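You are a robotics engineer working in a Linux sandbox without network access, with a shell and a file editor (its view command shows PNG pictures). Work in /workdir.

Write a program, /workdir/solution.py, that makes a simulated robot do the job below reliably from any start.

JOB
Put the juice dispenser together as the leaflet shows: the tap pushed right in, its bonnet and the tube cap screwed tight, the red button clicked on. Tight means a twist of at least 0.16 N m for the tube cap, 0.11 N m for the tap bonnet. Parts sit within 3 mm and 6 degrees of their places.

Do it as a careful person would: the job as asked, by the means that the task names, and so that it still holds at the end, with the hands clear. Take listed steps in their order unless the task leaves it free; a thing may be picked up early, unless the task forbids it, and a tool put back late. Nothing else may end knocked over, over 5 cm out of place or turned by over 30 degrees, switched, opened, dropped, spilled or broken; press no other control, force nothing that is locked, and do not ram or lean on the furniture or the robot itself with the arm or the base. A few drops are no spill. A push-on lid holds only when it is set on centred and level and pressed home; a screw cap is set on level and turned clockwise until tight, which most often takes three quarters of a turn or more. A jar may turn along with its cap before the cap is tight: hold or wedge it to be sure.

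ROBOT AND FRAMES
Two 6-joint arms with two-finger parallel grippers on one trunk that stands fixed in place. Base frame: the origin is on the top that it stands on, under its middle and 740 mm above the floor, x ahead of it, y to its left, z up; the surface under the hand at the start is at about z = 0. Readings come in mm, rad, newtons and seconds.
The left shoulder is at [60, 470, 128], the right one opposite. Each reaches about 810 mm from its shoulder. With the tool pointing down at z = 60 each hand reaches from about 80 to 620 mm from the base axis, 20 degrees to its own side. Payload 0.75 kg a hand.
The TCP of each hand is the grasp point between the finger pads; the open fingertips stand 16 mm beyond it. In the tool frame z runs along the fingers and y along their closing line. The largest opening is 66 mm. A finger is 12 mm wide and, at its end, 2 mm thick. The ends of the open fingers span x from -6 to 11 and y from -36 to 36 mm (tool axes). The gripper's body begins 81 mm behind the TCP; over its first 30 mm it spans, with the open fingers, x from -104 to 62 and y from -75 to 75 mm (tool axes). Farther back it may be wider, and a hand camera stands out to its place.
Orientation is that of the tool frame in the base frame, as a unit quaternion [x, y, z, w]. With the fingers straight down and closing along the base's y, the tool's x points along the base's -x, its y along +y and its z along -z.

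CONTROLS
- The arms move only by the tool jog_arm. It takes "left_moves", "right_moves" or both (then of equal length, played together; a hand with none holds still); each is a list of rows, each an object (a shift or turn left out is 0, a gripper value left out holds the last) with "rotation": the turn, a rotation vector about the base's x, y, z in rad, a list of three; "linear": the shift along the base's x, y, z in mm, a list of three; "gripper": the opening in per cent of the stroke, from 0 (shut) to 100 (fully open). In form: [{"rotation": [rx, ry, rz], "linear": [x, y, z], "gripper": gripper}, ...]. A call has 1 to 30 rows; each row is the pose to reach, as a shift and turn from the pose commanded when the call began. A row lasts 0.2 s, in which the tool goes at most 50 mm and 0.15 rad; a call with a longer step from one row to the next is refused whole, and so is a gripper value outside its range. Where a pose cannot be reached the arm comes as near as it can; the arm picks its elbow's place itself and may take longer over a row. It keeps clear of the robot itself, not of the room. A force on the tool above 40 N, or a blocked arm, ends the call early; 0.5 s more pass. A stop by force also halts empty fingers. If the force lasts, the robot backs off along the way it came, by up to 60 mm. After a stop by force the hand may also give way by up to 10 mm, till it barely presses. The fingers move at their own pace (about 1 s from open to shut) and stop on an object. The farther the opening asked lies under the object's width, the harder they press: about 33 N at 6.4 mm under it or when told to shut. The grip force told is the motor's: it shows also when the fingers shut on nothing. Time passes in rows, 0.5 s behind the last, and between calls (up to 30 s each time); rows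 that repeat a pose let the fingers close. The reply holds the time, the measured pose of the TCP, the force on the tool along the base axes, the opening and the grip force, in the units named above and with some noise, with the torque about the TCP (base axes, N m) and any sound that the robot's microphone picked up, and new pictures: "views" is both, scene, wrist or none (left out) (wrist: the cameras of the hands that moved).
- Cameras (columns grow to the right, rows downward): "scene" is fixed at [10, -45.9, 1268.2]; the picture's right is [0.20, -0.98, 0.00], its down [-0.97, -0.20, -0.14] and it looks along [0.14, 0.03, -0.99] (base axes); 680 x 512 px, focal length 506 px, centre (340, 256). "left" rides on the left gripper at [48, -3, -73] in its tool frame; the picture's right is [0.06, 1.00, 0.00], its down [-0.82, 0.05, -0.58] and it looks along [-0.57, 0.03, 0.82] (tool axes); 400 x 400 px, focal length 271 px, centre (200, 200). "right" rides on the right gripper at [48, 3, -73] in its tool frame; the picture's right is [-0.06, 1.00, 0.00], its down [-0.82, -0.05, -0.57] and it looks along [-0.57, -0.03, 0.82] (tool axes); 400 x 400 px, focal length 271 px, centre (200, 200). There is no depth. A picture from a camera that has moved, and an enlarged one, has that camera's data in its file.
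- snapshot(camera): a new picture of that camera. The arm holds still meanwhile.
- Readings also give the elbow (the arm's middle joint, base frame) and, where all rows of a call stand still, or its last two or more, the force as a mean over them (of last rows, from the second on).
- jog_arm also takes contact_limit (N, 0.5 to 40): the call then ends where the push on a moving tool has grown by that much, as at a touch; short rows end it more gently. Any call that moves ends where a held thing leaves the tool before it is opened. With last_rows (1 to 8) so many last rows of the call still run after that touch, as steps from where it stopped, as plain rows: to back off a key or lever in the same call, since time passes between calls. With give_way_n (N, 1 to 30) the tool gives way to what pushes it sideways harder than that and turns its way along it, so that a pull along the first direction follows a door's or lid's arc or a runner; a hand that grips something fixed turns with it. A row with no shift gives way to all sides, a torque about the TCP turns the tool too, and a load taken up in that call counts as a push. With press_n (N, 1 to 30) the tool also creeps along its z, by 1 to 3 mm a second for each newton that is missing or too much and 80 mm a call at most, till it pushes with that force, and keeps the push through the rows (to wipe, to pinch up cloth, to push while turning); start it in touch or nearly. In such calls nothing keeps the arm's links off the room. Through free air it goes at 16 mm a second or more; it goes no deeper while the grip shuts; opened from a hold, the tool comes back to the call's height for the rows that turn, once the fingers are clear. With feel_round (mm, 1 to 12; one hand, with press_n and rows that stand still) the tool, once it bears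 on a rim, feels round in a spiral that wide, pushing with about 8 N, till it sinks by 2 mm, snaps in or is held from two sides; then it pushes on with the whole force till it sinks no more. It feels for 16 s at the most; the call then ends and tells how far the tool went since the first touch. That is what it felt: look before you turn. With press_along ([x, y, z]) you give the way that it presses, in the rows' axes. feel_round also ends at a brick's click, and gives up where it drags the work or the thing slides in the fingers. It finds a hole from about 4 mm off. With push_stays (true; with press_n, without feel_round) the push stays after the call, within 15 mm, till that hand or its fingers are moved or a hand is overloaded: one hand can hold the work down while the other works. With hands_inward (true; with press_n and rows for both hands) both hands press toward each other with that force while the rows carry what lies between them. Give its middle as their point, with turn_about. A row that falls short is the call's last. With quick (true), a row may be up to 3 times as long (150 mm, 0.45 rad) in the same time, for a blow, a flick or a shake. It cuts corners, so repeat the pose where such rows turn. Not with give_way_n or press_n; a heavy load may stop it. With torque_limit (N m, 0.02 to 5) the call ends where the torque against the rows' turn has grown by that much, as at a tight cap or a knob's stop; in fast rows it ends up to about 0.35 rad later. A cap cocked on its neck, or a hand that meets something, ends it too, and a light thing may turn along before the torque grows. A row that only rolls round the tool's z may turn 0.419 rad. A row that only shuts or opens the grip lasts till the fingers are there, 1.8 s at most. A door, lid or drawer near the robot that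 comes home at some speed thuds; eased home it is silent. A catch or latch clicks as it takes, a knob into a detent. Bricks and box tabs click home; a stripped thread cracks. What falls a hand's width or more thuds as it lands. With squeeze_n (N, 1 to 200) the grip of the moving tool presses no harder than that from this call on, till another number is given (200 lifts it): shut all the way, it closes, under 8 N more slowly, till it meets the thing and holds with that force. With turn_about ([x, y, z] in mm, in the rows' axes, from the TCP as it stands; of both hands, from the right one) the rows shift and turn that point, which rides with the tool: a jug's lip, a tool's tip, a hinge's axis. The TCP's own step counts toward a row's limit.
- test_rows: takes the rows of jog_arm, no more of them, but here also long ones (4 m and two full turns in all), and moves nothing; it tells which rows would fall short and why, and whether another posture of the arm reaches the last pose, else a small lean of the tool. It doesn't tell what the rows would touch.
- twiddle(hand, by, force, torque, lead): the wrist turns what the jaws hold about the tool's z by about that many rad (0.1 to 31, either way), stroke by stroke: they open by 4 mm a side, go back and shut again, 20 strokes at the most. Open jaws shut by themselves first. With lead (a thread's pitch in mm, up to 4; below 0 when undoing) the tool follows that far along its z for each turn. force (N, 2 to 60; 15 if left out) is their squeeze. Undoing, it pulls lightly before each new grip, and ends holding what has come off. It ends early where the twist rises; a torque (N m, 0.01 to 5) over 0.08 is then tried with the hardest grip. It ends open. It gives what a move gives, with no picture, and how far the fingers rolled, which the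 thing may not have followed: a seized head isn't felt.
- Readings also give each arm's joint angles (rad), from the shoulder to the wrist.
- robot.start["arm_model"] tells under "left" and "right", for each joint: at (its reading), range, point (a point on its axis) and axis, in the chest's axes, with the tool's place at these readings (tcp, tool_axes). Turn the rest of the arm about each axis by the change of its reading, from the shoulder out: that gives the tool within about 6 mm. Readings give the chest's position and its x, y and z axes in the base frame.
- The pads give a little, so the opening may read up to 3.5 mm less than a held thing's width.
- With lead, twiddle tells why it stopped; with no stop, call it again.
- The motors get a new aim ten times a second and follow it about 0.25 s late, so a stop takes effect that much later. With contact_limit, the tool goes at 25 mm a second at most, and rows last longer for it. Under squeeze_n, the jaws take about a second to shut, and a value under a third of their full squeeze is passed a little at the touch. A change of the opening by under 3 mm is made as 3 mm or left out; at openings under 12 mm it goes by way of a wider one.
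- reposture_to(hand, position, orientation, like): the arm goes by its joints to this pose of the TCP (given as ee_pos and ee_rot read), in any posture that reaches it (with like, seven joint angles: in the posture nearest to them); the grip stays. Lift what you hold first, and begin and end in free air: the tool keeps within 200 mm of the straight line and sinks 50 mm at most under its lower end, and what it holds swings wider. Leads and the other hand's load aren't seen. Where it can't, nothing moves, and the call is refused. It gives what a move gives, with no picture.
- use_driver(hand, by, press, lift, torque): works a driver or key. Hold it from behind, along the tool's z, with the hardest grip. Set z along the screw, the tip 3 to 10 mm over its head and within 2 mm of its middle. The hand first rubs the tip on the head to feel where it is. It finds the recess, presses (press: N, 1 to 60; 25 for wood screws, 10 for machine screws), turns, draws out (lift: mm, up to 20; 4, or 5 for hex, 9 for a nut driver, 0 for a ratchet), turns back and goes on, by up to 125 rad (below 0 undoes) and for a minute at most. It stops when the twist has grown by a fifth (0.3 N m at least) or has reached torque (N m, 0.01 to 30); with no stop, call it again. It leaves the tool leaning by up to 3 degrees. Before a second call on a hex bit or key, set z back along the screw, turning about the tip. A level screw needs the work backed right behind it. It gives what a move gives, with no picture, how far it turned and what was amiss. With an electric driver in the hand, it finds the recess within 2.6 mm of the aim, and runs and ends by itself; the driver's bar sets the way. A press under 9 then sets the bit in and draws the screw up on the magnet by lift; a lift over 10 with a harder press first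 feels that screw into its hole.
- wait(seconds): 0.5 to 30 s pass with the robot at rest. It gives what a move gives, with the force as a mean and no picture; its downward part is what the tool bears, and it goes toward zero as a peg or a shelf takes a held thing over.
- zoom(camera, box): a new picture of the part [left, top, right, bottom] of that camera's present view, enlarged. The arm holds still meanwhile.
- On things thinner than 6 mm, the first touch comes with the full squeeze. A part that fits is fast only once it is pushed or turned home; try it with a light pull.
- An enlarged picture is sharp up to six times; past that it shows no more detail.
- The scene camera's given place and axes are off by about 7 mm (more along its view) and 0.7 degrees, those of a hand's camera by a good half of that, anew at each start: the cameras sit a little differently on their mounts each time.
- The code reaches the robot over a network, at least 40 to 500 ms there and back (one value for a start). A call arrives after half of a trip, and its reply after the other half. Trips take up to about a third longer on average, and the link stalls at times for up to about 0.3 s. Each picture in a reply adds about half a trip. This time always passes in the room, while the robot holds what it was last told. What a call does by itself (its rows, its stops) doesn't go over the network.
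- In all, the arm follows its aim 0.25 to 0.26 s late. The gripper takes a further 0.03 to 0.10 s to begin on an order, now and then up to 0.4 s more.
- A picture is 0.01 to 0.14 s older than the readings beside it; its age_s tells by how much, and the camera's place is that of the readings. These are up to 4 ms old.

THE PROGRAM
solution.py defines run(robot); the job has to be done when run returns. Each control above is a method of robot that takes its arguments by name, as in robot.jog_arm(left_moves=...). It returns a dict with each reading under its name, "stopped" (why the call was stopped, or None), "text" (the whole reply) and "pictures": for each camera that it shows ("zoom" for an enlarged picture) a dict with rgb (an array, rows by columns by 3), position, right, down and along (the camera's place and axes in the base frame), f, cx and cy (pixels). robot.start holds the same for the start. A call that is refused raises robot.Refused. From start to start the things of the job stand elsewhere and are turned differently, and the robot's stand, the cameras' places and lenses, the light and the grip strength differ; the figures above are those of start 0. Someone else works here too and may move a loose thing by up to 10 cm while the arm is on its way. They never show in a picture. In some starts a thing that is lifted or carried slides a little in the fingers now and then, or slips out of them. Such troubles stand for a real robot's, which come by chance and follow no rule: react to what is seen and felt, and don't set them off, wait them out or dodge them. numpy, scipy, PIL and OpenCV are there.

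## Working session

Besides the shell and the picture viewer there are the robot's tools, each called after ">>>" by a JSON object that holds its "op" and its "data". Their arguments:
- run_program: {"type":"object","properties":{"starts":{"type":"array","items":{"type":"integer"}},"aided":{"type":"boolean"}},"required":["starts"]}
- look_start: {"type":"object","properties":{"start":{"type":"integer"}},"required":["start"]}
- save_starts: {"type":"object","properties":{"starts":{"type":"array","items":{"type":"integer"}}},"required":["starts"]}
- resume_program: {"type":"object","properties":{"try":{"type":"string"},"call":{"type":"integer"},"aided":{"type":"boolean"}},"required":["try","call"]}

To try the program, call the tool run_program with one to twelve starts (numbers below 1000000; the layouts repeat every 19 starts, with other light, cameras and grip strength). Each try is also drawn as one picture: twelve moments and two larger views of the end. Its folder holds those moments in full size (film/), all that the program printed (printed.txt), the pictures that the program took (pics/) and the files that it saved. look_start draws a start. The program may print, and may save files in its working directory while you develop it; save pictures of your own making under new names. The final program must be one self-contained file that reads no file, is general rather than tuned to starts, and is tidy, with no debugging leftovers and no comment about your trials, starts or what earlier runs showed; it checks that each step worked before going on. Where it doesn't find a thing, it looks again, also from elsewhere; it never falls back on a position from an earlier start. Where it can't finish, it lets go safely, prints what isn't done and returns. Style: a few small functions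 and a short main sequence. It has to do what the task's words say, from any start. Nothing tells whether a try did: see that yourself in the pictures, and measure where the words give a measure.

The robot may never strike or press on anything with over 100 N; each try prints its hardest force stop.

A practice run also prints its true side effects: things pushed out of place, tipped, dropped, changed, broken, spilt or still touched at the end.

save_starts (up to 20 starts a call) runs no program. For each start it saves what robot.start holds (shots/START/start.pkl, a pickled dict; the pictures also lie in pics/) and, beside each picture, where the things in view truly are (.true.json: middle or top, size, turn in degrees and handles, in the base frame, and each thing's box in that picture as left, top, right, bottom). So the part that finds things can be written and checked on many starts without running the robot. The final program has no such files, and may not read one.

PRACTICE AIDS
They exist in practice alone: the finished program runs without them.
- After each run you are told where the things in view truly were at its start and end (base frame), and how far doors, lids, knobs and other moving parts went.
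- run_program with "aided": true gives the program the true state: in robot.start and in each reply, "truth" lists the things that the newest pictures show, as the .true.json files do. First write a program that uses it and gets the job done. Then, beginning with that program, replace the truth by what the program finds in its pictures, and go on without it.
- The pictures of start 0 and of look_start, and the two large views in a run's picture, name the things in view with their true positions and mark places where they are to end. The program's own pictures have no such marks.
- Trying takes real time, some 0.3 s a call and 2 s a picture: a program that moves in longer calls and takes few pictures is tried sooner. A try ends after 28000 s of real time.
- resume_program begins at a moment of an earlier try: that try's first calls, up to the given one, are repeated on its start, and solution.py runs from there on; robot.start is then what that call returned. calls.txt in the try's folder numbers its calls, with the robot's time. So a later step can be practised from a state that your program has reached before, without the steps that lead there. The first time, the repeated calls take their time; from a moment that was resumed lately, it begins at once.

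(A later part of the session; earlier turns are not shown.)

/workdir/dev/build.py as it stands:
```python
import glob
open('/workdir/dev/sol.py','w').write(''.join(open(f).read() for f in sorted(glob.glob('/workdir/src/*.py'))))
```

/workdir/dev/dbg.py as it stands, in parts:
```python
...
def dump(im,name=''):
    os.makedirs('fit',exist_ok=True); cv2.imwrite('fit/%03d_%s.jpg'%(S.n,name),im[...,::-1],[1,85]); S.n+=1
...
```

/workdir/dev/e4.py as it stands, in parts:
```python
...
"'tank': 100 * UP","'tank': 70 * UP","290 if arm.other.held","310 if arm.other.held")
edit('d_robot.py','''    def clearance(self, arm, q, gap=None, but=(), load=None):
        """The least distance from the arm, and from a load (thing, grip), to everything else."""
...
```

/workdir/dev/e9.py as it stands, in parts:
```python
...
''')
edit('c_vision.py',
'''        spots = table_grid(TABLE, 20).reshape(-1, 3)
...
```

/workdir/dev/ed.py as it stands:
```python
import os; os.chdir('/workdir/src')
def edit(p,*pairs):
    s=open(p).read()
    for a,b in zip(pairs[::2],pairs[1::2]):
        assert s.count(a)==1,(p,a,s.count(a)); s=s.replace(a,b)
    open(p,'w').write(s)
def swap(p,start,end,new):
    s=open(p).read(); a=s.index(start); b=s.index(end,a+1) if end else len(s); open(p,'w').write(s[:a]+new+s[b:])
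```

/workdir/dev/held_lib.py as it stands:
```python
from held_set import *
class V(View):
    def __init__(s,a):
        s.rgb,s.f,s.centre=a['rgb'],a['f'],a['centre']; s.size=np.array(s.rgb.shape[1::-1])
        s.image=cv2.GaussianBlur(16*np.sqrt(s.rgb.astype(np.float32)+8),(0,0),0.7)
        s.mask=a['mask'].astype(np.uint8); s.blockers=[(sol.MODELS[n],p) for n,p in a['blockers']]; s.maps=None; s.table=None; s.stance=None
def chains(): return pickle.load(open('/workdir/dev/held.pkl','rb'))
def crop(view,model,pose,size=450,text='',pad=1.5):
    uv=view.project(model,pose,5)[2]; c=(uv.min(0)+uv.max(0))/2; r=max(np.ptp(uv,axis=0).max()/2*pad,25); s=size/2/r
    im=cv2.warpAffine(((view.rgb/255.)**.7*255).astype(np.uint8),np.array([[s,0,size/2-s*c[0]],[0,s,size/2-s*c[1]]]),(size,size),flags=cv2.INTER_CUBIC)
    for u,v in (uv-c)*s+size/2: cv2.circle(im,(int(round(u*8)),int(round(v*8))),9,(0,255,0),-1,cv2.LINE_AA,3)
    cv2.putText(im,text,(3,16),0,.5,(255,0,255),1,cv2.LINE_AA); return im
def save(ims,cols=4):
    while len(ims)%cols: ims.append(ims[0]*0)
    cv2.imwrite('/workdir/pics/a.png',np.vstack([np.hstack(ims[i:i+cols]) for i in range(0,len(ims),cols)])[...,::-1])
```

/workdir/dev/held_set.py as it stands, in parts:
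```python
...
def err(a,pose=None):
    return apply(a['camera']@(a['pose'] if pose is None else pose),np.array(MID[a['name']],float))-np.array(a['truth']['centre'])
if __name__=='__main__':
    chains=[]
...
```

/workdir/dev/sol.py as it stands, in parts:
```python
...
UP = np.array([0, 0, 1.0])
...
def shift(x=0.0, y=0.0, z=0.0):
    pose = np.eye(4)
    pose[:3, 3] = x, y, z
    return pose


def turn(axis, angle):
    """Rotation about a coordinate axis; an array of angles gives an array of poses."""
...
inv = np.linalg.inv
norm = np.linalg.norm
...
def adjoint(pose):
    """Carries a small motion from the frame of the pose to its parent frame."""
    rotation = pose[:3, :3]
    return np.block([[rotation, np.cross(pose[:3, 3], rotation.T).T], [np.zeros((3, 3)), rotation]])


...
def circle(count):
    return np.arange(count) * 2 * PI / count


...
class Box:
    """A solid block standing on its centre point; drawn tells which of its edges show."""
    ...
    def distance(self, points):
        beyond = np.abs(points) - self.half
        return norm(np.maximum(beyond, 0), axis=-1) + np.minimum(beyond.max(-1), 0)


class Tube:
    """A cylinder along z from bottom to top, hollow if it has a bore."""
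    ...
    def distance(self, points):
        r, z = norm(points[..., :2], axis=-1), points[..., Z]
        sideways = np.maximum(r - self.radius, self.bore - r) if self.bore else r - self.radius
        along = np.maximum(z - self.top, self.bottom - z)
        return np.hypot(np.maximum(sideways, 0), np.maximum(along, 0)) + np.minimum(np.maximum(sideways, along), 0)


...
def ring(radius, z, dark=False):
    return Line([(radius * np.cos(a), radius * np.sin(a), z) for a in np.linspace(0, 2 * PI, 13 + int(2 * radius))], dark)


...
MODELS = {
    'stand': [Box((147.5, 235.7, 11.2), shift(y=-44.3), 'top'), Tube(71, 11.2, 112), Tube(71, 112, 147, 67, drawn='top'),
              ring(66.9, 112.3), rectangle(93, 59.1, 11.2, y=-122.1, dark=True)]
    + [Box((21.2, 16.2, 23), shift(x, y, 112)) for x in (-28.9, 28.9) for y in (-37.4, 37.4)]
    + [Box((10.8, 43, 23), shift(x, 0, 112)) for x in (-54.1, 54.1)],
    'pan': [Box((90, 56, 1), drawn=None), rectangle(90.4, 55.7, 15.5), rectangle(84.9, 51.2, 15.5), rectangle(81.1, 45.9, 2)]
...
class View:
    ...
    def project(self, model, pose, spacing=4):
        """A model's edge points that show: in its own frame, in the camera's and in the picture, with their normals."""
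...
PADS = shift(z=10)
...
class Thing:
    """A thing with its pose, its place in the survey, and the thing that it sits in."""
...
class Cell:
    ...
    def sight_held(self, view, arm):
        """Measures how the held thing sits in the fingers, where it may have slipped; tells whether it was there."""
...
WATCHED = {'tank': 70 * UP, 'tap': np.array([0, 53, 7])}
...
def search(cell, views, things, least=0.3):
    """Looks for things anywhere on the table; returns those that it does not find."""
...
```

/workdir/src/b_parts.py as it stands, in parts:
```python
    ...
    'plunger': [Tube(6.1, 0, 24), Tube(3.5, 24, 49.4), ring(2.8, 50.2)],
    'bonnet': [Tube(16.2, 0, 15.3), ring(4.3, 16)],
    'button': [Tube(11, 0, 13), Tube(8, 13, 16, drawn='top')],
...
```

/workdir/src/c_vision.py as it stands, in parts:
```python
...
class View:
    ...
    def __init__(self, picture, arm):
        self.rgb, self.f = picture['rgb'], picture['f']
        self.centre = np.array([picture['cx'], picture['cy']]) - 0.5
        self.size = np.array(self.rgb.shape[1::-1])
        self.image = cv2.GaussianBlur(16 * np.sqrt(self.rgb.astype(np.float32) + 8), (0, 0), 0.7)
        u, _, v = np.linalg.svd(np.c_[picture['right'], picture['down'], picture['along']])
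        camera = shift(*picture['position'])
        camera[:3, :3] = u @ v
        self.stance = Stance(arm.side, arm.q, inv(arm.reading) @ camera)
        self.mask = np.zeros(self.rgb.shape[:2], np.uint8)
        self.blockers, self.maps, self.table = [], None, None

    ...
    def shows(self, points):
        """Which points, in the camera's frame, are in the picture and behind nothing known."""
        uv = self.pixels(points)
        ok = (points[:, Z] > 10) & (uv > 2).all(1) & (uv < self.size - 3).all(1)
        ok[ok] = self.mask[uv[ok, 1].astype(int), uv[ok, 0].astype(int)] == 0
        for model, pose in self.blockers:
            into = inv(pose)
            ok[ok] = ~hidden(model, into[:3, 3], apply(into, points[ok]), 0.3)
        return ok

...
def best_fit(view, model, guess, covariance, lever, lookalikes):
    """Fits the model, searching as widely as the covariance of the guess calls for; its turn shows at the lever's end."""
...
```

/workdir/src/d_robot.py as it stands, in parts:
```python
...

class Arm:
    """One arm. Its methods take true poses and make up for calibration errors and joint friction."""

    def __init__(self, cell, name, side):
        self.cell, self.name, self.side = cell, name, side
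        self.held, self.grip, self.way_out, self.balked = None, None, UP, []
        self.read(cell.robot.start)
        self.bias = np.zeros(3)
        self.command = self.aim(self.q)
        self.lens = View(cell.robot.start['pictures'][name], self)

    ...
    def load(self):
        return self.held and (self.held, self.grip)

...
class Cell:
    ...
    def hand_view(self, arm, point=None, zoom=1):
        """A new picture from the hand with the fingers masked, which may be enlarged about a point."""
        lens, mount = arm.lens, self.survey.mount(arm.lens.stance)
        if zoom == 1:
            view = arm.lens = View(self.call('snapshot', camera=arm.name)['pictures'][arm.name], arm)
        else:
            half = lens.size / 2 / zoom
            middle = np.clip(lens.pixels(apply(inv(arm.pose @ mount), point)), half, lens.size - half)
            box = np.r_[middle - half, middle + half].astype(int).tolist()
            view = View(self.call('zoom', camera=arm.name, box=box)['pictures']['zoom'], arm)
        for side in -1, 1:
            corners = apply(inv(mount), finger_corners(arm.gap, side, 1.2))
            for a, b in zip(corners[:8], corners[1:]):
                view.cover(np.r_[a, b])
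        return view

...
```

View /workdir/pics/a.png

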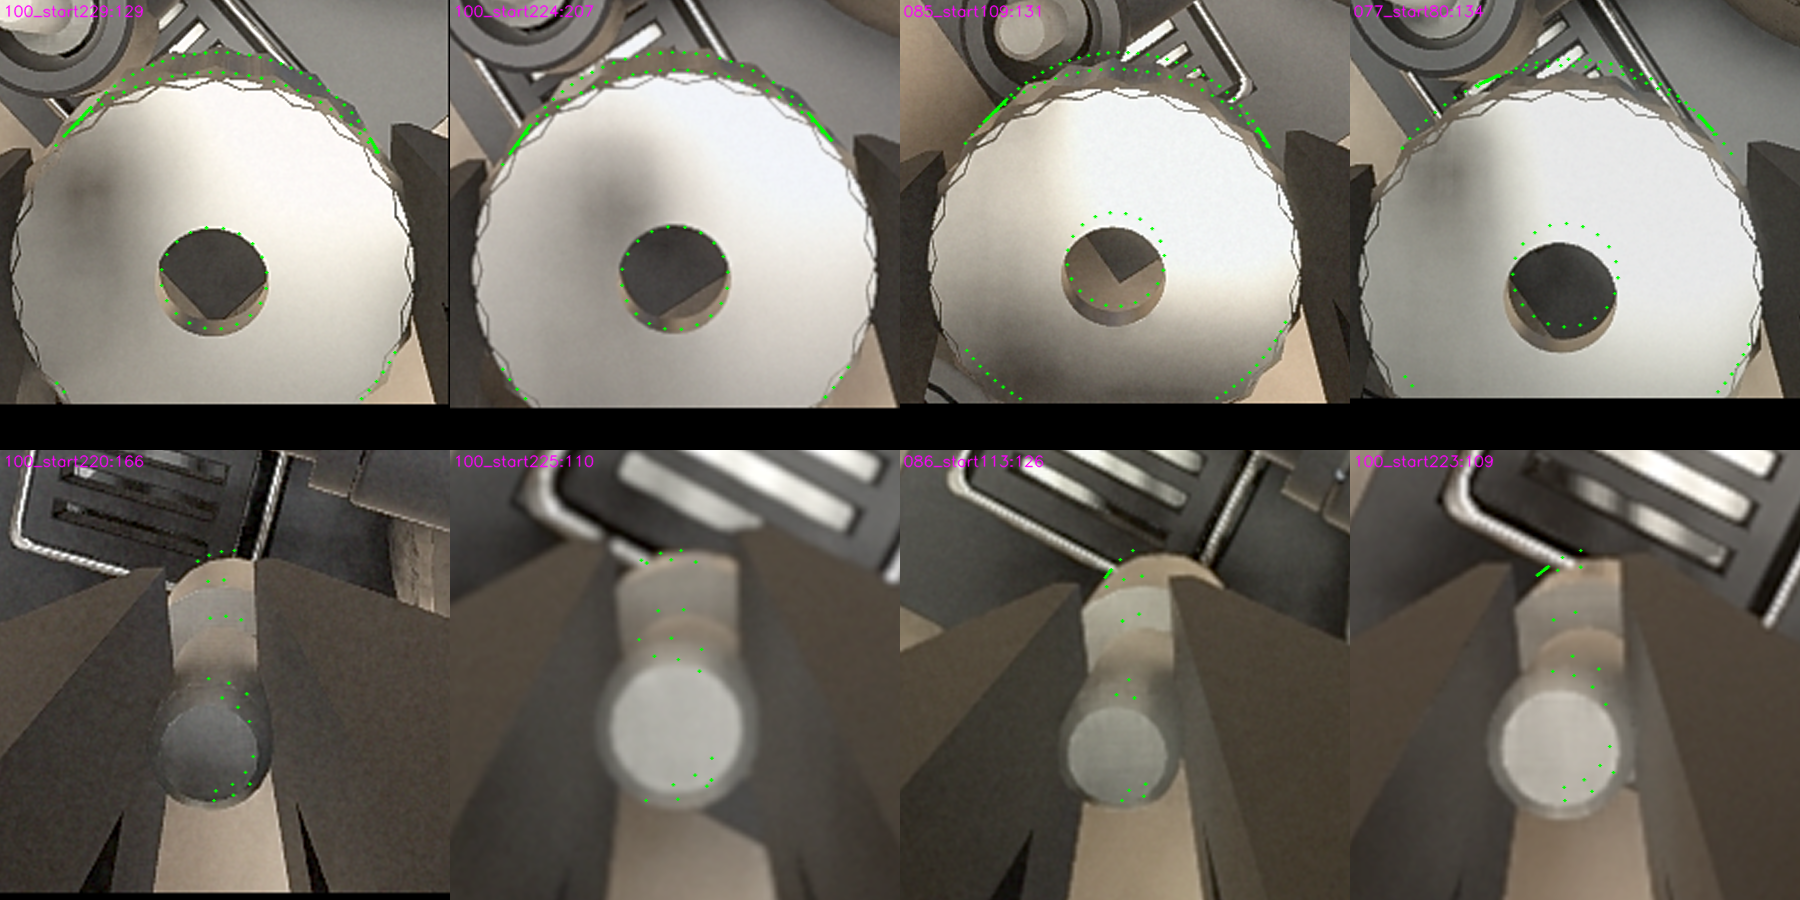

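```bash
cd /workdir/dev; cp sol.py v101.py; cat > held_eval.py <<'EOF'
from held_lib import *
from multiprocessing import Pool
import types
class Stub(Cell):
    def __init__(s,a): s.survey=types.SimpleNamespace(mount=lambda st:a['mount'])
    def in_view(s,*a): pass
def replay(job):
    i,slide,swing=job; c=CH[i]; name=c[0]['name']; t=Thing(name); out=[]
    grip=c[0]['mount']@c[0]['guess']
    for k,a in enumerate(c[:3]):
        if a['entered']: break
        arm=types.SimpleNamespace(held=t,grip=grip,pose=a['camera']@inv(a['mount']),gap=a['gap'])
        if k==min(1,len(c)-1):
            down=-arm.pose[Z,:3]*(1,0,1)
            arm.grip=shift(*-slide*down)@PADS@turn(Y,swing*(-1)**i)@inv(PADS)@grip
        v=V(a)
        if hasattr(sol,'between_fingers'): v.jaws=sol.between_fingers(a['gap']),inv(a['mount'])
        ok=Stub(a).sight_held(v,arm); grip=arm.grip
        pose=inv(a['mount'])@grip
        tilt=np.degrees(np.arccos(min(1,(a['camera']@pose)[2,2])))-a['truth']['tilt']
        if a['ref'] is not None: out.append((name,a['id'],k,ok,err(a,pose)-a['ref'],tilt,pose))
    return out
def evaluate(names,slide=0,swing=0,show=4.5,every=1):
    idx=[i for i,c in enumerate(CH) if c[0]['name'] in names and not c[0]['entered'] and c[0]['ok']][::every]
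    with Pool(2) as p: R=[r for r in p.map(replay,[(i,slide,swing) for i in idx]) if r]
    for n in names:
        L=[r[-1] for r in R if r[0][0]==n and (r[-1][2]>0 or n in WATCHED)]
        if not L: continue
        E=np.array([r[4] for r in L]); h=norm(E[:,:2],axis=1); T=np.array([r[5] for r in L])
        print('%-8s slide %d swing %.2f n %2d fail %d  h med %.1f p90 %.1f max %.1f | z med %.1f sd %.1f max %.1f | tilt %.1f'%(n,slide,swing,len(L),sum(not all(x[3] for x in r) for r in R if r[0][0]==n),np.median(h),np.percentile(h,90),h.max(),np.median(E[:,2]),E[:,2].std(),np.abs(E[:,2]).max(),np.abs(T).mean()),
          ' '.join(r[1].replace('_start','/') for r in L if norm(r[4]*(1.5,1.5,1)-(0,0,np.median(E[:,2])))>show)[:70],flush=True)
    return R
CH=chains(); cv2.setNumThreads(1)
ALL='pan grid block plunger bonnet button tube cap lid tap tank'.split()
if __name__=='__main__':
    names=ALL if sys.argv[1]=='all' else sys.argv[1].split(',')
    for s in sys.argv[2:] or ['0,0']: evaluate(names,*eval(s))
EOF
export OMP_NUM_THREADS=1 OPENBLAS_NUM_THREADS=1; time python3 held_eval.py all 0,0 5,0
```

```text
pan      slide 0 swing 0.00 n 42 fail 0  h med 1.4 p90 2.8 max 6.5 | z med -0.3 sd 5.2 max 29.5 | tilt 0.9 075/76:17 077/88:54 085/111:26 100/220:28 100/227:28
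grid     slide 0 swing 0.00 n 44 fail 0  h med 0.8 p90 1.7 max 8.9 | z med -0.8 sd 0.6 max 2.3 | tilt 0.4 100/220:41 100/224:74 100/224:104
block    slide 0 swing 0.00 n 36 fail 0  h med 0.6 p90 1.4 max 2.1 | z med -0.7 sd 0.5 max 1.5 | tilt 0.4 
plunger  slide 0 swing 0.00 n 31 fail 0  h med 0.8 p90 2.9 max 12.6 | z med -3.0 sd 7.9 max 34.2 | tilt 2.1 086/113:129 100/225:113 100/227:135 100/227:167 100/227:202 100/228:14
bonnet   slide 0 swing 0.00 n 28 fail 0  h med 0.9 p90 1.7 max 2.3 | z med -1.7 sd 1.8 max 5.8 | tilt 2.4 
button   slide 0 swing 0.00 n 27 fail 0  h med 0.7 p90 1.3 max 6.2 | z med -1.3 sd 0.8 max 3.0 | tilt 0.7 078/82:150 080/103:179
tube     slide 0 swing 0.00 n 27 fail 0  h med 1.1 p90 1.8 max 2.3 | z med 0.3 sd 1.2 max 3.1 | tilt 0.5 
cap      slide 0 swing 0.00 n 27 fail 0  h med 0.8 p90 1.2 max 1.6 | z med -1.1 sd 0.6 max 1.8 | tilt 0.6 
lid      slide 0 swing 0.00 n 20 fail 0  h med 1.0 p90 1.6 max 1.7 | z med -0.5 sd 0.4 max 1.6 | tilt 0.3 
tap      slide 0 swing 0.00 n 86 fail 0  h med 0.7 p90 1.5 max 2.8 | z med -0.2 sd 0.9 max 3.8 | tilt 0.4 
tank     slide 0 swing 0.00 n 57 fail 0  h med 0.8 p90 1.5 max 6.1 | z med -0.5 sd 3.4 max 18.0 | tilt 0.3 075/76:100 077/78:76 077/88:178 077/88:180 085/111:100 100/226:112
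Still running in the background as job /tmp/bash_jobs.1000/39e386a4c9bb (pid 13603).
```

```bash
cd /workdir/dev; cat /tmp/bash_jobs.1000/39e386a4c9bb/stdout | tail -n +12; kill -- -$(cat /tmp/bash_jobs.1000/39e386a4c9bb/pid); free -g | head -2; ls -la held.pkl; sed -n '/^class Box/,/^class Line/p' ../src/a_geometry.py; sed -n '/^def hidden/,/^def outline/p' ../src/a_geometry.py
```

```text
               total        used        free      shared  buff/cache   available
Mem:               3           1           2           0           0           2
-rw-r--r-- 1 agent agent 840847961 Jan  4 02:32 held.pkl
class Box:
    """A solid block standing on its centre point; drawn tells which of its edges show."""

    def __init__(self, size, place=np.eye(4), drawn='all'):
        self.half = np.array(size, float) / 2
        self.place, self.drawn, self.solid, self.opaque = place @ shift(z=self.half[Z]), drawn, True, True

    def edges(self, eye, step):
        points, ways = [], []
        for axis in range(3):
            count = max(1, round(2 * self.half[axis] / step))
            for u, v in (-1, -1), (-1, 1), (1, -1), (1, 1):
                edge = np.zeros((count, 3))
                edge[:, axis] = ((np.arange(count) + 0.5) / count * 2 - 1) * 0.95
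                edge[:, (axis + 1) % 3], edge[:, (axis + 2) % 3] = u, v
                if self.drawn == 'all' or edge[0, Z] > -1:
                    points.append(edge * self.half)
                    ways.append(np.tile(np.eye(3)[axis], (count, 1)))
        return np.vstack(points), np.vstack(ways)

    def hides(self, eye, rays, grow):
        with np.errstate(all='ignore'):
            a, b = (-self.half - grow - eye) / rays, (self.half + grow - eye) / rays
        return np.maximum(np.minimum(a, b).max(1), 0) < np.minimum(np.maximum(a, b).min(1), 1)

    def distance(self, points):
        beyond = np.abs(points) - self.half
        return norm(np.maximum(beyond, 0), axis=-1) + np.minimum(beyond.max(-1), 0)


class Tube:
    """A cylinder along z from bottom to top, hollow if it has a bore."""

    def __init__(self, radius, bottom, top, bore=0, place=np.eye(4), drawn='all', opaque=True):
        self.radius, self.bottom, self.top, self.bore = radius, bottom, top, bore
        self.place, self.drawn, self.solid, self.opaque = place, drawn, True, opaque

    def edges(self, eye, step):
        points, ways = [], []
        for radius in filter(None, (self.radius, self.bore)):
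            a = circle(max(12, int(2 * PI * radius / step)))
            for z in {'all': (self.bottom, self.top), 'top': (self.top,), 'sides': ()}[self.drawn]:
                points.append(np.c_[radius * np.cos(a), radius * np.sin(a), 0 * a + z])
                ways.append(np.c_[-np.sin(a), np.cos(a), 0 * a])
        count = max(1, int((self.top - self.bottom) / step))
        z = self.bottom + (np.arange(count) + 0.5) / count * (self.top - self.bottom)
        for sign in -1, 1:
            a = np.arctan2(eye[Y], eye[X]) + sign * np.arccos(self.radius / max(norm(eye[:2]), self.radius))
            points.append(np.c_[0 * z + self.radius * np.cos(a), 0 * z + self.radius * np.sin(a), z])
            ways.append(np.tile([0, 0, 1.0], (count, 1)))
            if norm(eye[:2]) < self.radius + 2:
                points[-1], ways[-1] = points[-1][:0], ways[-1][:0]
        return np.vstack(points), np.vstack(ways)

    def hides(self, eye, rays, grow):
        def within(radius):
            a, b = (rays[:, :2] ** 2).sum(1) + 1e-12, rays[:, :2] @ eye[:2]
            root = np.sqrt(np.maximum(b * b - a * (eye[:2] @ eye[:2] - radius ** 2), 0))
            return (-b - root) / a, (-b + root) / a
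        with np.errstate(all='ignore'):
            u, v = (self.bottom - grow - eye[Z]) / rays[:, Z], (self.top + grow - eye[Z]) / rays[:, Z]
        enter, leave = within(self.radius + grow)
        enter = np.maximum(np.maximum(enter, np.minimum(u, v)), 0)
        leave = np.minimum(np.minimum(leave, np.maximum(u, v)), 1)
        first, last = within(max(self.bore - grow, 0))
        return (enter < leave) & ((enter < first) | (leave > last))

    def distance(self, points):
        r, z = norm(points[..., :2], axis=-1), points[..., Z]
        sideways = np.maximum(r - self.radius, self.bore - r) if self.bore else r - self.radius
        along = np.maximum(z - self.top, self.bottom - z)
        return np.hypot(np.maximum(sideways, 0), np.maximum(along, 0)) + np.minimum(np.maximum(sideways, along), 0)


class Line:
def hidden(model, eye, points, grow=-0.15):
    """Which points the model hides from the eye, all in the model's frame."""
    result = np.zeros(len(points), bool)
    for shape in model:
        if shape.opaque:
            into = inv(shape.place)
            origin = apply(into, eye)
            result |= shape.hides(origin, apply(into, points) - origin, grow)
    return result


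def outline(model, eye, step):
```

```bash
cd /workdir/dev; mkdir -p held; python3 - <<'EOF'
import pickle
C=pickle.load(open('held.pkl','rb'))
for n in set(c[0]['name'] for c in C):
    L=[[a for a in c[:3] if not a['entered']] for c in C if c[0]['name']==n and c[0]['ok'] and not c[0]['entered']]
    pickle.dump(L,open('held/%s.pkl'%n,'wb'))
EOF
rm held.pkl
sed -i "s#^def chains.*#def chains(*names): return [c for n in names for c in pickle.load(open('/workdir/dev/held/%s.pkl'%n,'rb'))]#; s#s.stance=None#s.stance=None; s.jaws=sol.between_fingers(a['gap']),inv(a['mount'])#" held_lib.py
sed -i "s#^CH=chains(); ##; /hasattr(sol,'between/d; s#^    for s in sys.argv\[2:\]#    CH=chains(*names)\n    for s in sys.argv[2:]#" held_eval.py
cat > /tmp/e2.py <<'EOF'
from ed import *
edit('c_vision.py',"self.blockers, self.maps, self.table = [], None, None","self.blockers, self.jaws, self.maps, self.table = [], None, None, None",
"""        ok[ok] = self.mask[uv[ok, 1].astype(int), uv[ok, 0].astype(int)] == 0
""","""        ok[ok] = (self.mask[uv[ok, 1].astype(int), uv[ok, 0].astype(int)] == 0) | (distance(*self.jaws, points[ok]) < 0)
""")
edit('d_robot.py','''

class Arm:''','''

def between_fingers(gap):
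    """The space that the camera sees in front of the fingers' inner faces."""
    return [Box((60, gap + 4, 40), shift(z=-24))]


class Arm:''',
'''        for side in -1, 1:
            corners = apply''','''        view.jaws = between_fingers(arm.gap), inv(mount)
        for side in -1, 1:
            corners = apply''')
EOF
PYTHONPATH=. python3 /tmp/e2.py; python3 build.py
cat > /tmp/h3.py <<'EOF'
from held_lib import *
ims=[]
for name in sys.argv[1:]:
  for c in chains(name)[3::6][:4]:
    a=c[-1]; v=V(a); g=c[0]['guess']; carry=adjoint(inv(a['mount']@g)@PADS)
    f=best_fit(v,MODELS[name],g,carry@np.diag(np.square([1,.7,.3,.008,.02,.015]))@carry.T,0,[])
    ims.append(crop(v,MODELS[name],f.pose,text='%s %.2f n%d'%(a['id'],f.score,f.count),pad=1.5 if name=='plunger' else 1.15))
save(ims)
EOF
PYTHONPATH=.:$PYTHONPATH python3 /tmp/h3.py bonnet plunger button
```

```text
(no output)
```

View /workdir/pics/a.png

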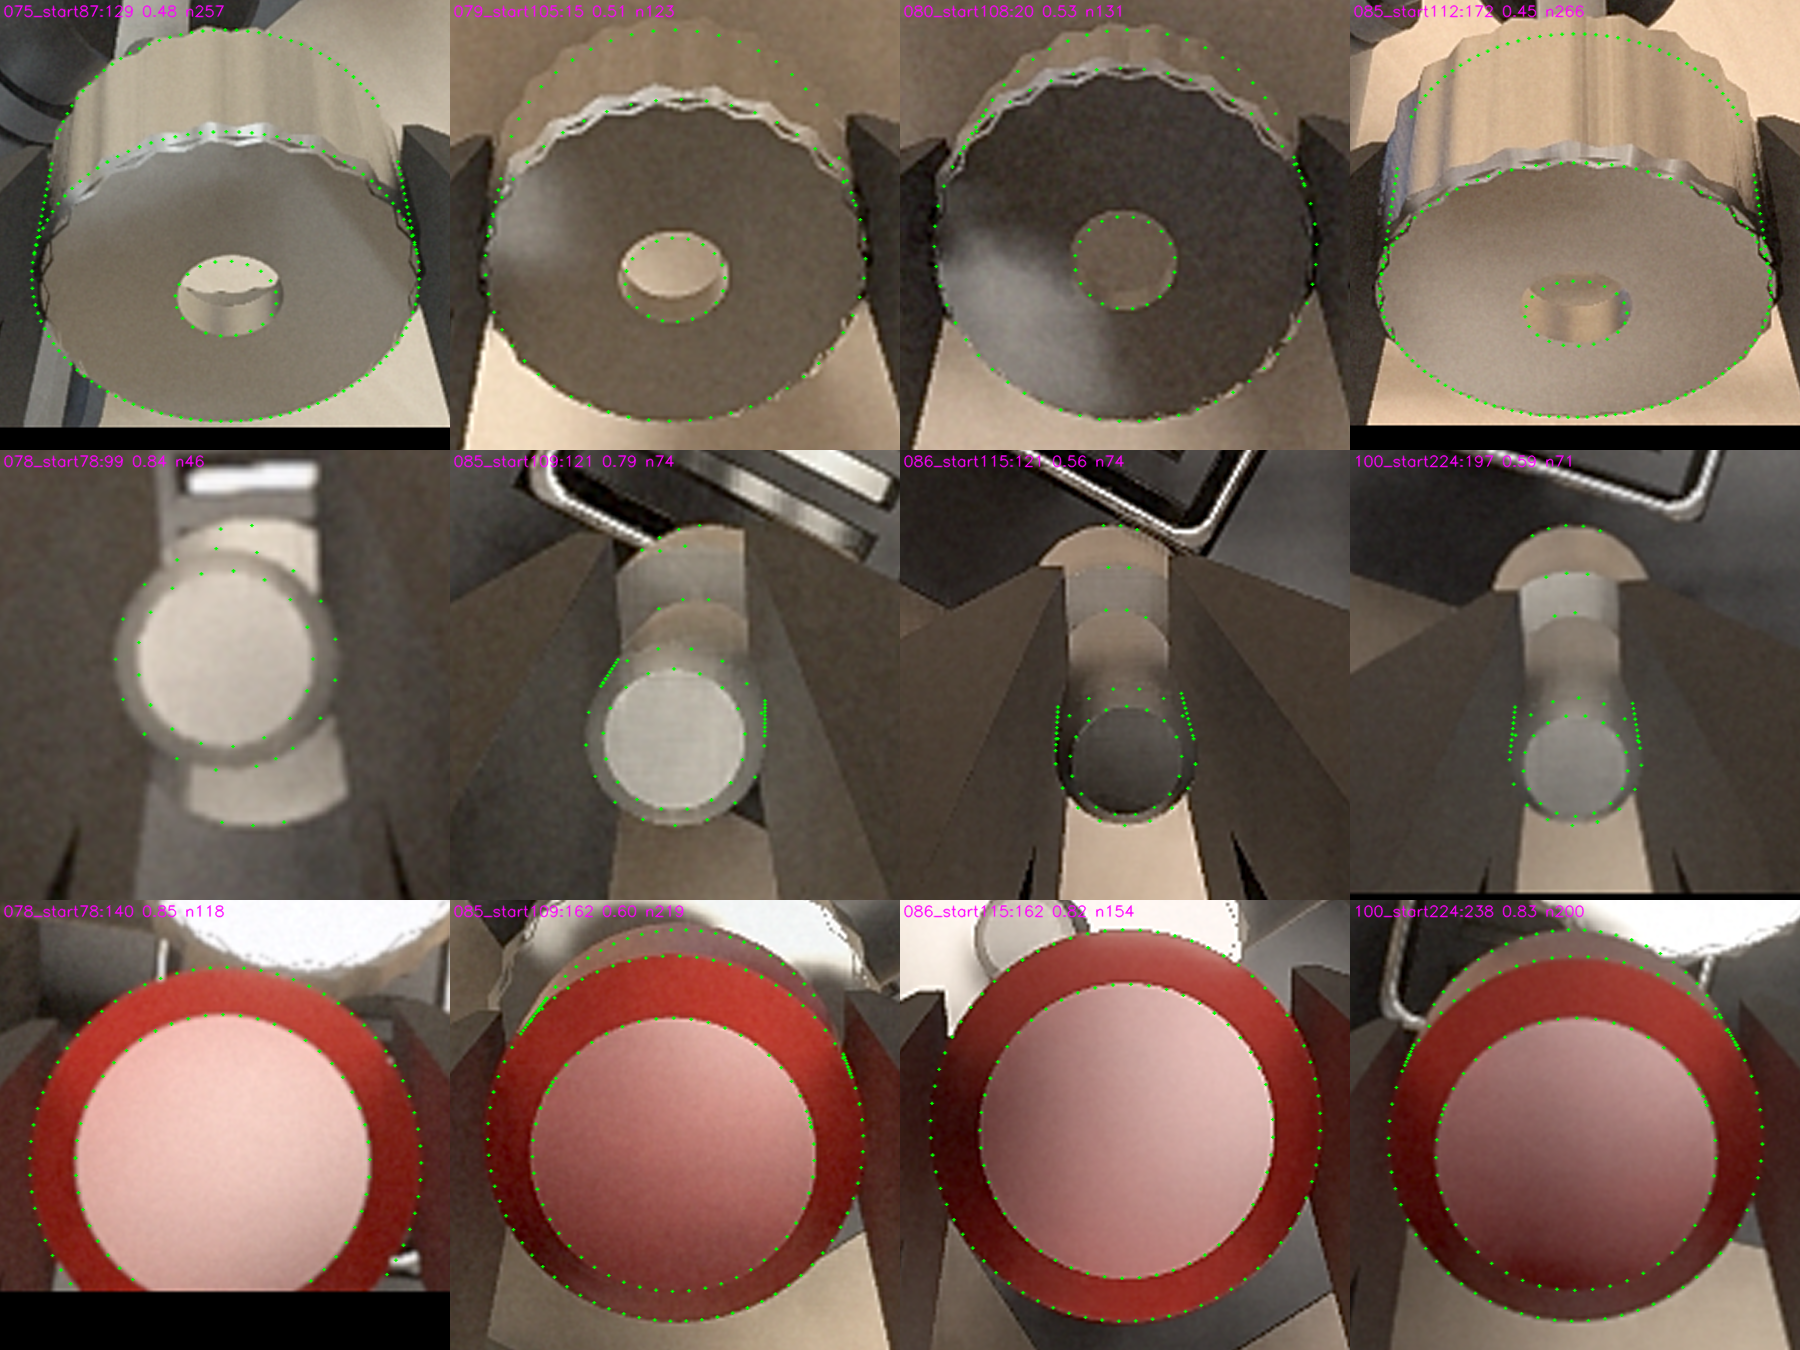

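```bash
cd /workdir/dev; export OMP_NUM_THREADS=1 OPENBLAS_NUM_THREADS=1; cat > /tmp/h4.py <<'EOF'
from held_lib import *
from multiprocessing import Pool
name='bonnet'; cv2.setNumThreads(1)
D=[]
for c in chains(name):
    for a in c[:2]:
        g=c[0]['guess']; carry=adjoint(inv(a['mount']@g)@PADS)
        D.append((V(a),g,carry@np.diag(np.square([1,.7,.3,.008,.03,.015]))@carry.T,carry@np.diag(np.square([3,.7,5,.008,.03,.015]))@carry.T))
def ev(m):
    m=eval(m); out=[]
    for v,g,cov,free in D:
        f=Fit(v,m,g,cov,g,9); f2=Fit(v,m,f.pose,free,f.pose,4)
        out.append((f.score,f2.score,norm(f2.pose[:3,3])-norm(g[:3,3])))
    o=np.array(out); return '%.3f p10 %.3f  %.3f depth %.1f sd %.1f'%(o[:,0].mean(),np.percentile(o[:,0],10),o[:,1].mean(),np.median(o[:,2]),o[:,2].std())
M=['[Tube(16.2,0,15.3),ring(4.3,16)]','[Tube(16.2,0,15.3),ring(4.5,16)]','[Tube(16.5,0,15),ring(15.6,16),ring(4.5,16)]','[Tube(16.5,0,15,drawn="sides"),ring(16.5,0),ring(15.7,16),ring(4.5,16)]',
'[Tube(16.5,0,15,drawn="sides"),ring(16.5,0),ring(15.5,16),ring(4.5,16)]','[Tube(16.5,0,15,drawn="sides"),ring(16.5,0),ring(15.9,16),ring(4.5,16)]','[Tube(16.7,0,15,drawn="sides"),ring(16.7,0),ring(15.7,16),ring(4.4,16)]','[Tube(16.3,0,15,drawn="sides"),ring(16.3,0),ring(15.7,16),ring(4.4,16)]']
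with Pool(2) as p:
    for m,r in zip(M,p.map(ev,M)): print(r,m)
EOF
time PYTHONPATH=.:$PYTHONPATH python3 /tmp/h4.py; PYTHONPATH=.:$PYTHONPATH python3 - <<'EOF'
from held_lib import *
ims=[]
for c in chains('pan')[5::6][:8]:
    a=c[-1]; v=V(a); g=c[0]['guess']; carry=adjoint(inv(a['mount']@g)@PADS)
    f=best_fit(v,MODELS['pan'],g,carry@np.diag(np.square([1,.7,.3,.008,.02,.015]))@carry.T,0,[])
    uv=v.project(MODELS['pan'],f.pose,5)[2]; c0=np.array([uv[:,0].min()+45,uv[:,1].max()-25]); s=6; size=450
    im=cv2.warpAffine(((v.rgb/255.)**.7*255).astype(np.uint8),np.array([[s,0,size/2-s*c0[0]],[0,s,size/2-s*c0[1]]]),(size,size),flags=cv2.INTER_CUBIC)
    for u,w in (uv-c0)*s+size/2: cv2.circle(im,(int(round(u*8)),int(round(w*8))),12,(0,255,0),-1,cv2.LINE_AA,3)
    cv2.putText(im,'%s %.2f'%(a['id'],f.score),(3,16),0,.5,(255,0,255),1,cv2.LINE_AA); ims.append(im)
save(ims)
EOF
```

```text
0.555 p10 0.397  0.606 depth -0.1 sd 0.7 [Tube(16.2,0,15.3),ring(4.3,16)]
0.591 p10 0.454  0.648 depth -0.1 sd 0.6 [Tube(16.2,0,15.3),ring(4.5,16)]
0.529 p10 0.429  0.572 depth 0.1 sd 0.7 [Tube(16.5,0,15),ring(15.6,16),ring(4.5,16)]
0.529 p10 0.413  0.619 depth -0.5 sd 0.9 [Tube(16.5,0,15,drawn="sides"),ring(16.5,0),ring(15.7,16),ring(4.5,16)]
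0.481 p10 0.352  0.590 depth -0.7 sd 1.0 [Tube(16.5,0,15,drawn="sides"),ring(16.5,0),ring(15.5,16),ring(4.5,16)]
0.571 p10 0.480  0.640 depth -0.5 sd 0.7 [Tube(16.5,0,15,drawn="sides"),ring(16.5,0),ring(15.9,16),ring(4.5,16)]
0.513 p10 0.379  0.607 depth -0.6 sd 0.9 [Tube(16.7,0,15,drawn="sides"),ring(16.7,0),ring(15.7,16),ring(4.4,16)]
0.493 p10 0.397  0.603 depth -0.9 sd 0.9 [Tube(16.3,0,15,drawn="sides"),ring(16.3,0),ring(15.7,16),ring(4.4,16)]
real	0m21.255s
user	0m39.627s
sys	0m0.155s
```

View /workdir/pics/a.png

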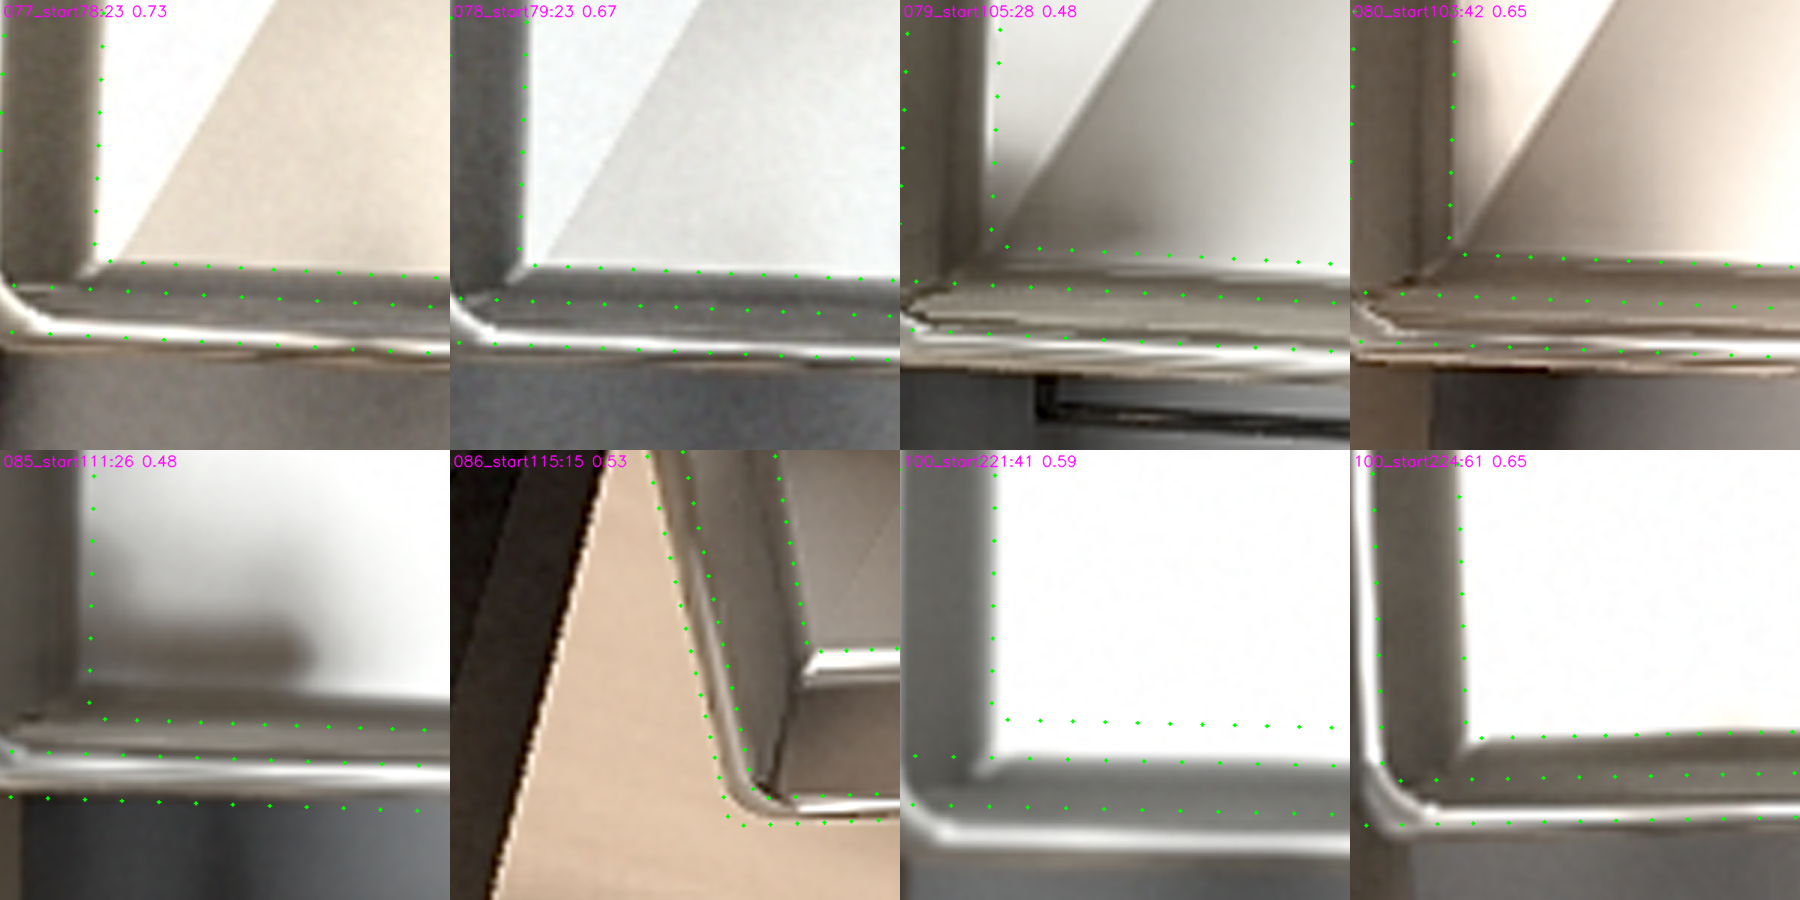

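```bash
cd /workdir/dev; export OMP_NUM_THREADS=1 OPENBLAS_NUM_THREADS=1; sed -i 's/ring(4.3, 16)/ring(4.5, 16)/' ../src/b_parts.py; python3 build.py; cat > /tmp/h5.py <<'EOF'
from held_lib import *
from multiprocessing import Pool
name='pan'; cv2.setNumThreads(1)
D=[];R=[]
for c in chains(name):
    for a in c[1:]:
        if a['ref'] is None: continue
        g=c[0]['guess']; carry=adjoint(inv(a['mount']@g)@PADS)
        D.append((a,V(a),g,carry@np.diag(np.square([1.3,.7,1,.008,.05,.015]))@carry.T))
for f in sorted(glob.glob('/workdir/runs/08[56]*/fit/p*_pan.pkl')+glob.glob('/workdir/runs/100*/fit/p*_pan.pkl')):
    a=pickle.load(open(f,'rb'))
    if a['held'] or not a['truth'] or a['truth']['tilt'] or norm(err(a))>10: continue
    k=int(re.search(r'p(\d+)_',f.split('/')[-1]).group(1)); g=glob.glob(os.path.dirname(f)+'/p%03d_stand.pkl'%(k-1)); a['ref']=None
    if g:
        b=pickle.load(open(g[0],'rb'))
        if norm((b['camera']-a['camera'])[:3,3])<3: a['ref']=err(b)+(a['camera']-b['camera'])[:3,3]
    a.update(gap=-4,mount=np.eye(4)); R.append((a,V(a)))
def ev(m):
    m=MODELS['pan'][:1]+eval(m)+MODELS['pan'][4:]; out=[]; rest=[]
    for a,v,g,cov in D:
        f=best_fit(v,m,g,cov,0,[]); e=err(a,f.pose)-a['ref']; ty=a['camera'][:3,0]*(1,1,0); ty/=norm(ty); tx=np.cross(ty,-UP)
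        out.append((f.score,e@tx,e@ty,e[2]))
    for a,v in R:
        f=best_fit(v,m,a['guess'],a['cov'],0,[]); rest.append((f.score,*(err(a,f.pose)-a['ref'] if a['ref'] is not None else [np.nan]*3)))
    o,r=np.array(out),np.array(rest)
    return 'held %.2f p10 %.2f med %s sd %s | rest %.2f p5 %.2f h %.1f z %.1f sd %.1f'%(o[:,0].mean(),np.percentile(o[:,0],10),np.median(o[:,1:],0),o[:,1:].std(0).round(2).tolist(),r[:,0].mean(),np.percentile(r[:,0],5),np.nanmean(norm(r[:,1:3],axis=1)),np.nanmedian(r[:,3]),np.nanstd(r[:,3]))
M=sys.argv[1:]
print(len(D),len(R))
with Pool(2) as p:
    for m,r in zip(M,p.imap(ev,M)): print(m,'\n   ',r,flush=True)
EOF
time PYTHONPATH=.:$PYTHONPATH python3 /tmp/h5.py '[rectangle(90.4, 55.7, 15.5), rectangle(84.9, 51.2, 15.5), rectangle(81.1, 45.9, 2)]' '[rectangle(90.4, 55.7, 15.5), rectangle(81.1, 45.9, 2)]' '[rectangle(90.4, 55.7, 15.5), rectangle(-81.1, 45.9, 2,dark=True)]' '[rectangle(90, 56, 15), rectangle(-80, 46, 2,dark=True)]' '[rectangle(89, 55, 15.5), rectangle(-80, 46, 2,dark=True)]' '[rectangle(89, 55, 15.5), rectangle(80, 46, 2)]'
```

```text
84 124
[rectangle(90.4, 55.7, 15.5), rectangle(84.9, 51.2, 15.5), rectangle(81.1, 45.9, 2)] 
    held 0.61 p10 0.51 med [ 1.2  0.4 -0.5] sd [1.03, 0.68, 1.41] | rest 0.65 p5 0.55 h 1.4 z 0.2 sd 1.1
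[rectangle(90.4, 55.7, 15.5), rectangle(81.1, 45.9, 2)] 
    held 0.67 p10 0.60 med [ 1.3  0.3 -0.6] sd [1.05, 0.64, 1.23] | rest 0.72 p5 0.58 h 1.6 z -0.3 sd 1.0
[rectangle(90.4, 55.7, 15.5), rectangle(-81.1, 45.9, 2,dark=True)] 
    held 0.67 p10 0.60 med [ 1.3  0.3 -0.6] sd [0.97, 0.67, 1.23] | rest 0.72 p5 0.54 h 1.6 z -0.3 sd 1.0
[rectangle(90, 56, 15), rectangle(-80, 46, 2,dark=True)] 
    held 0.66 p10 0.57 med [ 0.8  0.3 -1. ] sd [1.0, 0.66, 1.23] | rest 0.70 p5 0.52 h 1.7 z -0.2 sd 1.2
[rectangle(89, 55, 15.5), rectangle(-80, 46, 2,dark=True)] 
    held 0.72 p10 0.62 med [ 0.6  0.3 -0.9] sd [0.98, 0.7, 1.36] | rest 0.74 p5 0.56 h 1.4 z 0.1 sd 1.2
[rectangle(89, 55, 15.5), rectangle(80, 46, 2)] 
    held 0.72 p10 0.61 med [ 0.6  0.3 -0.9] sd [0.96, 0.64, 1.34] | rest 0.75 p5 0.60 h 1.4 z 0.1 sd 1.2
real	1m34.474s
user	2m50.133s
sys	0m4.471s
```

```bash
cd /workdir/dev; export OMP_NUM_THREADS=1 OPENBLAS_NUM_THREADS=1; time PYTHONPATH=.:$PYTHONPATH python3 /tmp/h5.py '[rectangle(89, 55, 15.5), rectangle(80, 46, 2.5)]' '[rectangle(88.5, 54.5, 15.8), rectangle(79.6, 45.6, 2.3)]' '[rectangle(88.5, 55, 16), rectangle(79.4, 45.4, 3)]' '[rectangle(89.2, 55.2, 15.5), rectangle(79.4, 45.4, 3)]' '[rectangle(88, 55, 15.5), rectangle(79, 45.8, 2)]' '[rectangle(89, 55, 16), rectangle(79, 45, 4)]'
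```

```text
84 124
[rectangle(89, 55, 15.5), rectangle(80, 46, 2.5)] 
    held 0.74 p10 0.63 med [ 0.6  0.2 -0.9] sd [1.0, 0.61, 1.33] | rest 0.75 p5 0.61 h 1.4 z 0.1 sd 1.1
[rectangle(88.5, 54.5, 15.8), rectangle(79.6, 45.6, 2.3)] 
    held 0.72 p10 0.61 med [ 0.5  0.3 -0.7] sd [0.89, 0.65, 1.49] | rest 0.75 p5 0.61 h 1.3 z 0.3 sd 1.3
[rectangle(88.5, 55, 16), rectangle(79.4, 45.4, 3)] 
    held 0.67 p10 0.60 med [ 0.4  0.3 -0.7] sd [0.97, 0.64, 1.43] | rest 0.74 p5 0.60 h 1.4 z 0.1 sd 1.2
[rectangle(89.2, 55.2, 15.5), rectangle(79.4, 45.4, 3)] 
    held 0.67 p10 0.60 med [ 0.5  0.3 -1.2] sd [0.89, 0.62, 1.25] | rest 0.73 p5 0.60 h 1.4 z 0.2 sd 1.2
[rectangle(88, 55, 15.5), rectangle(79, 45.8, 2)] 
    held 0.69 p10 0.59 med [ 0.2  0.3 -0.9] sd [0.91, 0.67, 1.42] | rest 0.76 p5 0.58 h 1.4 z 0.1 sd 1.3
[rectangle(89, 55, 16), rectangle(79, 45, 4)] 
    held 0.66 p10 0.60 med [ 0.4  0.3 -1.2] sd [1.07, 0.63, 1.23] | rest 0.73 p5 0.58 h 1.4 z -0.1 sd 1.1
real	1m26.371s
user	2m43.340s
sys	0m4.549s
```

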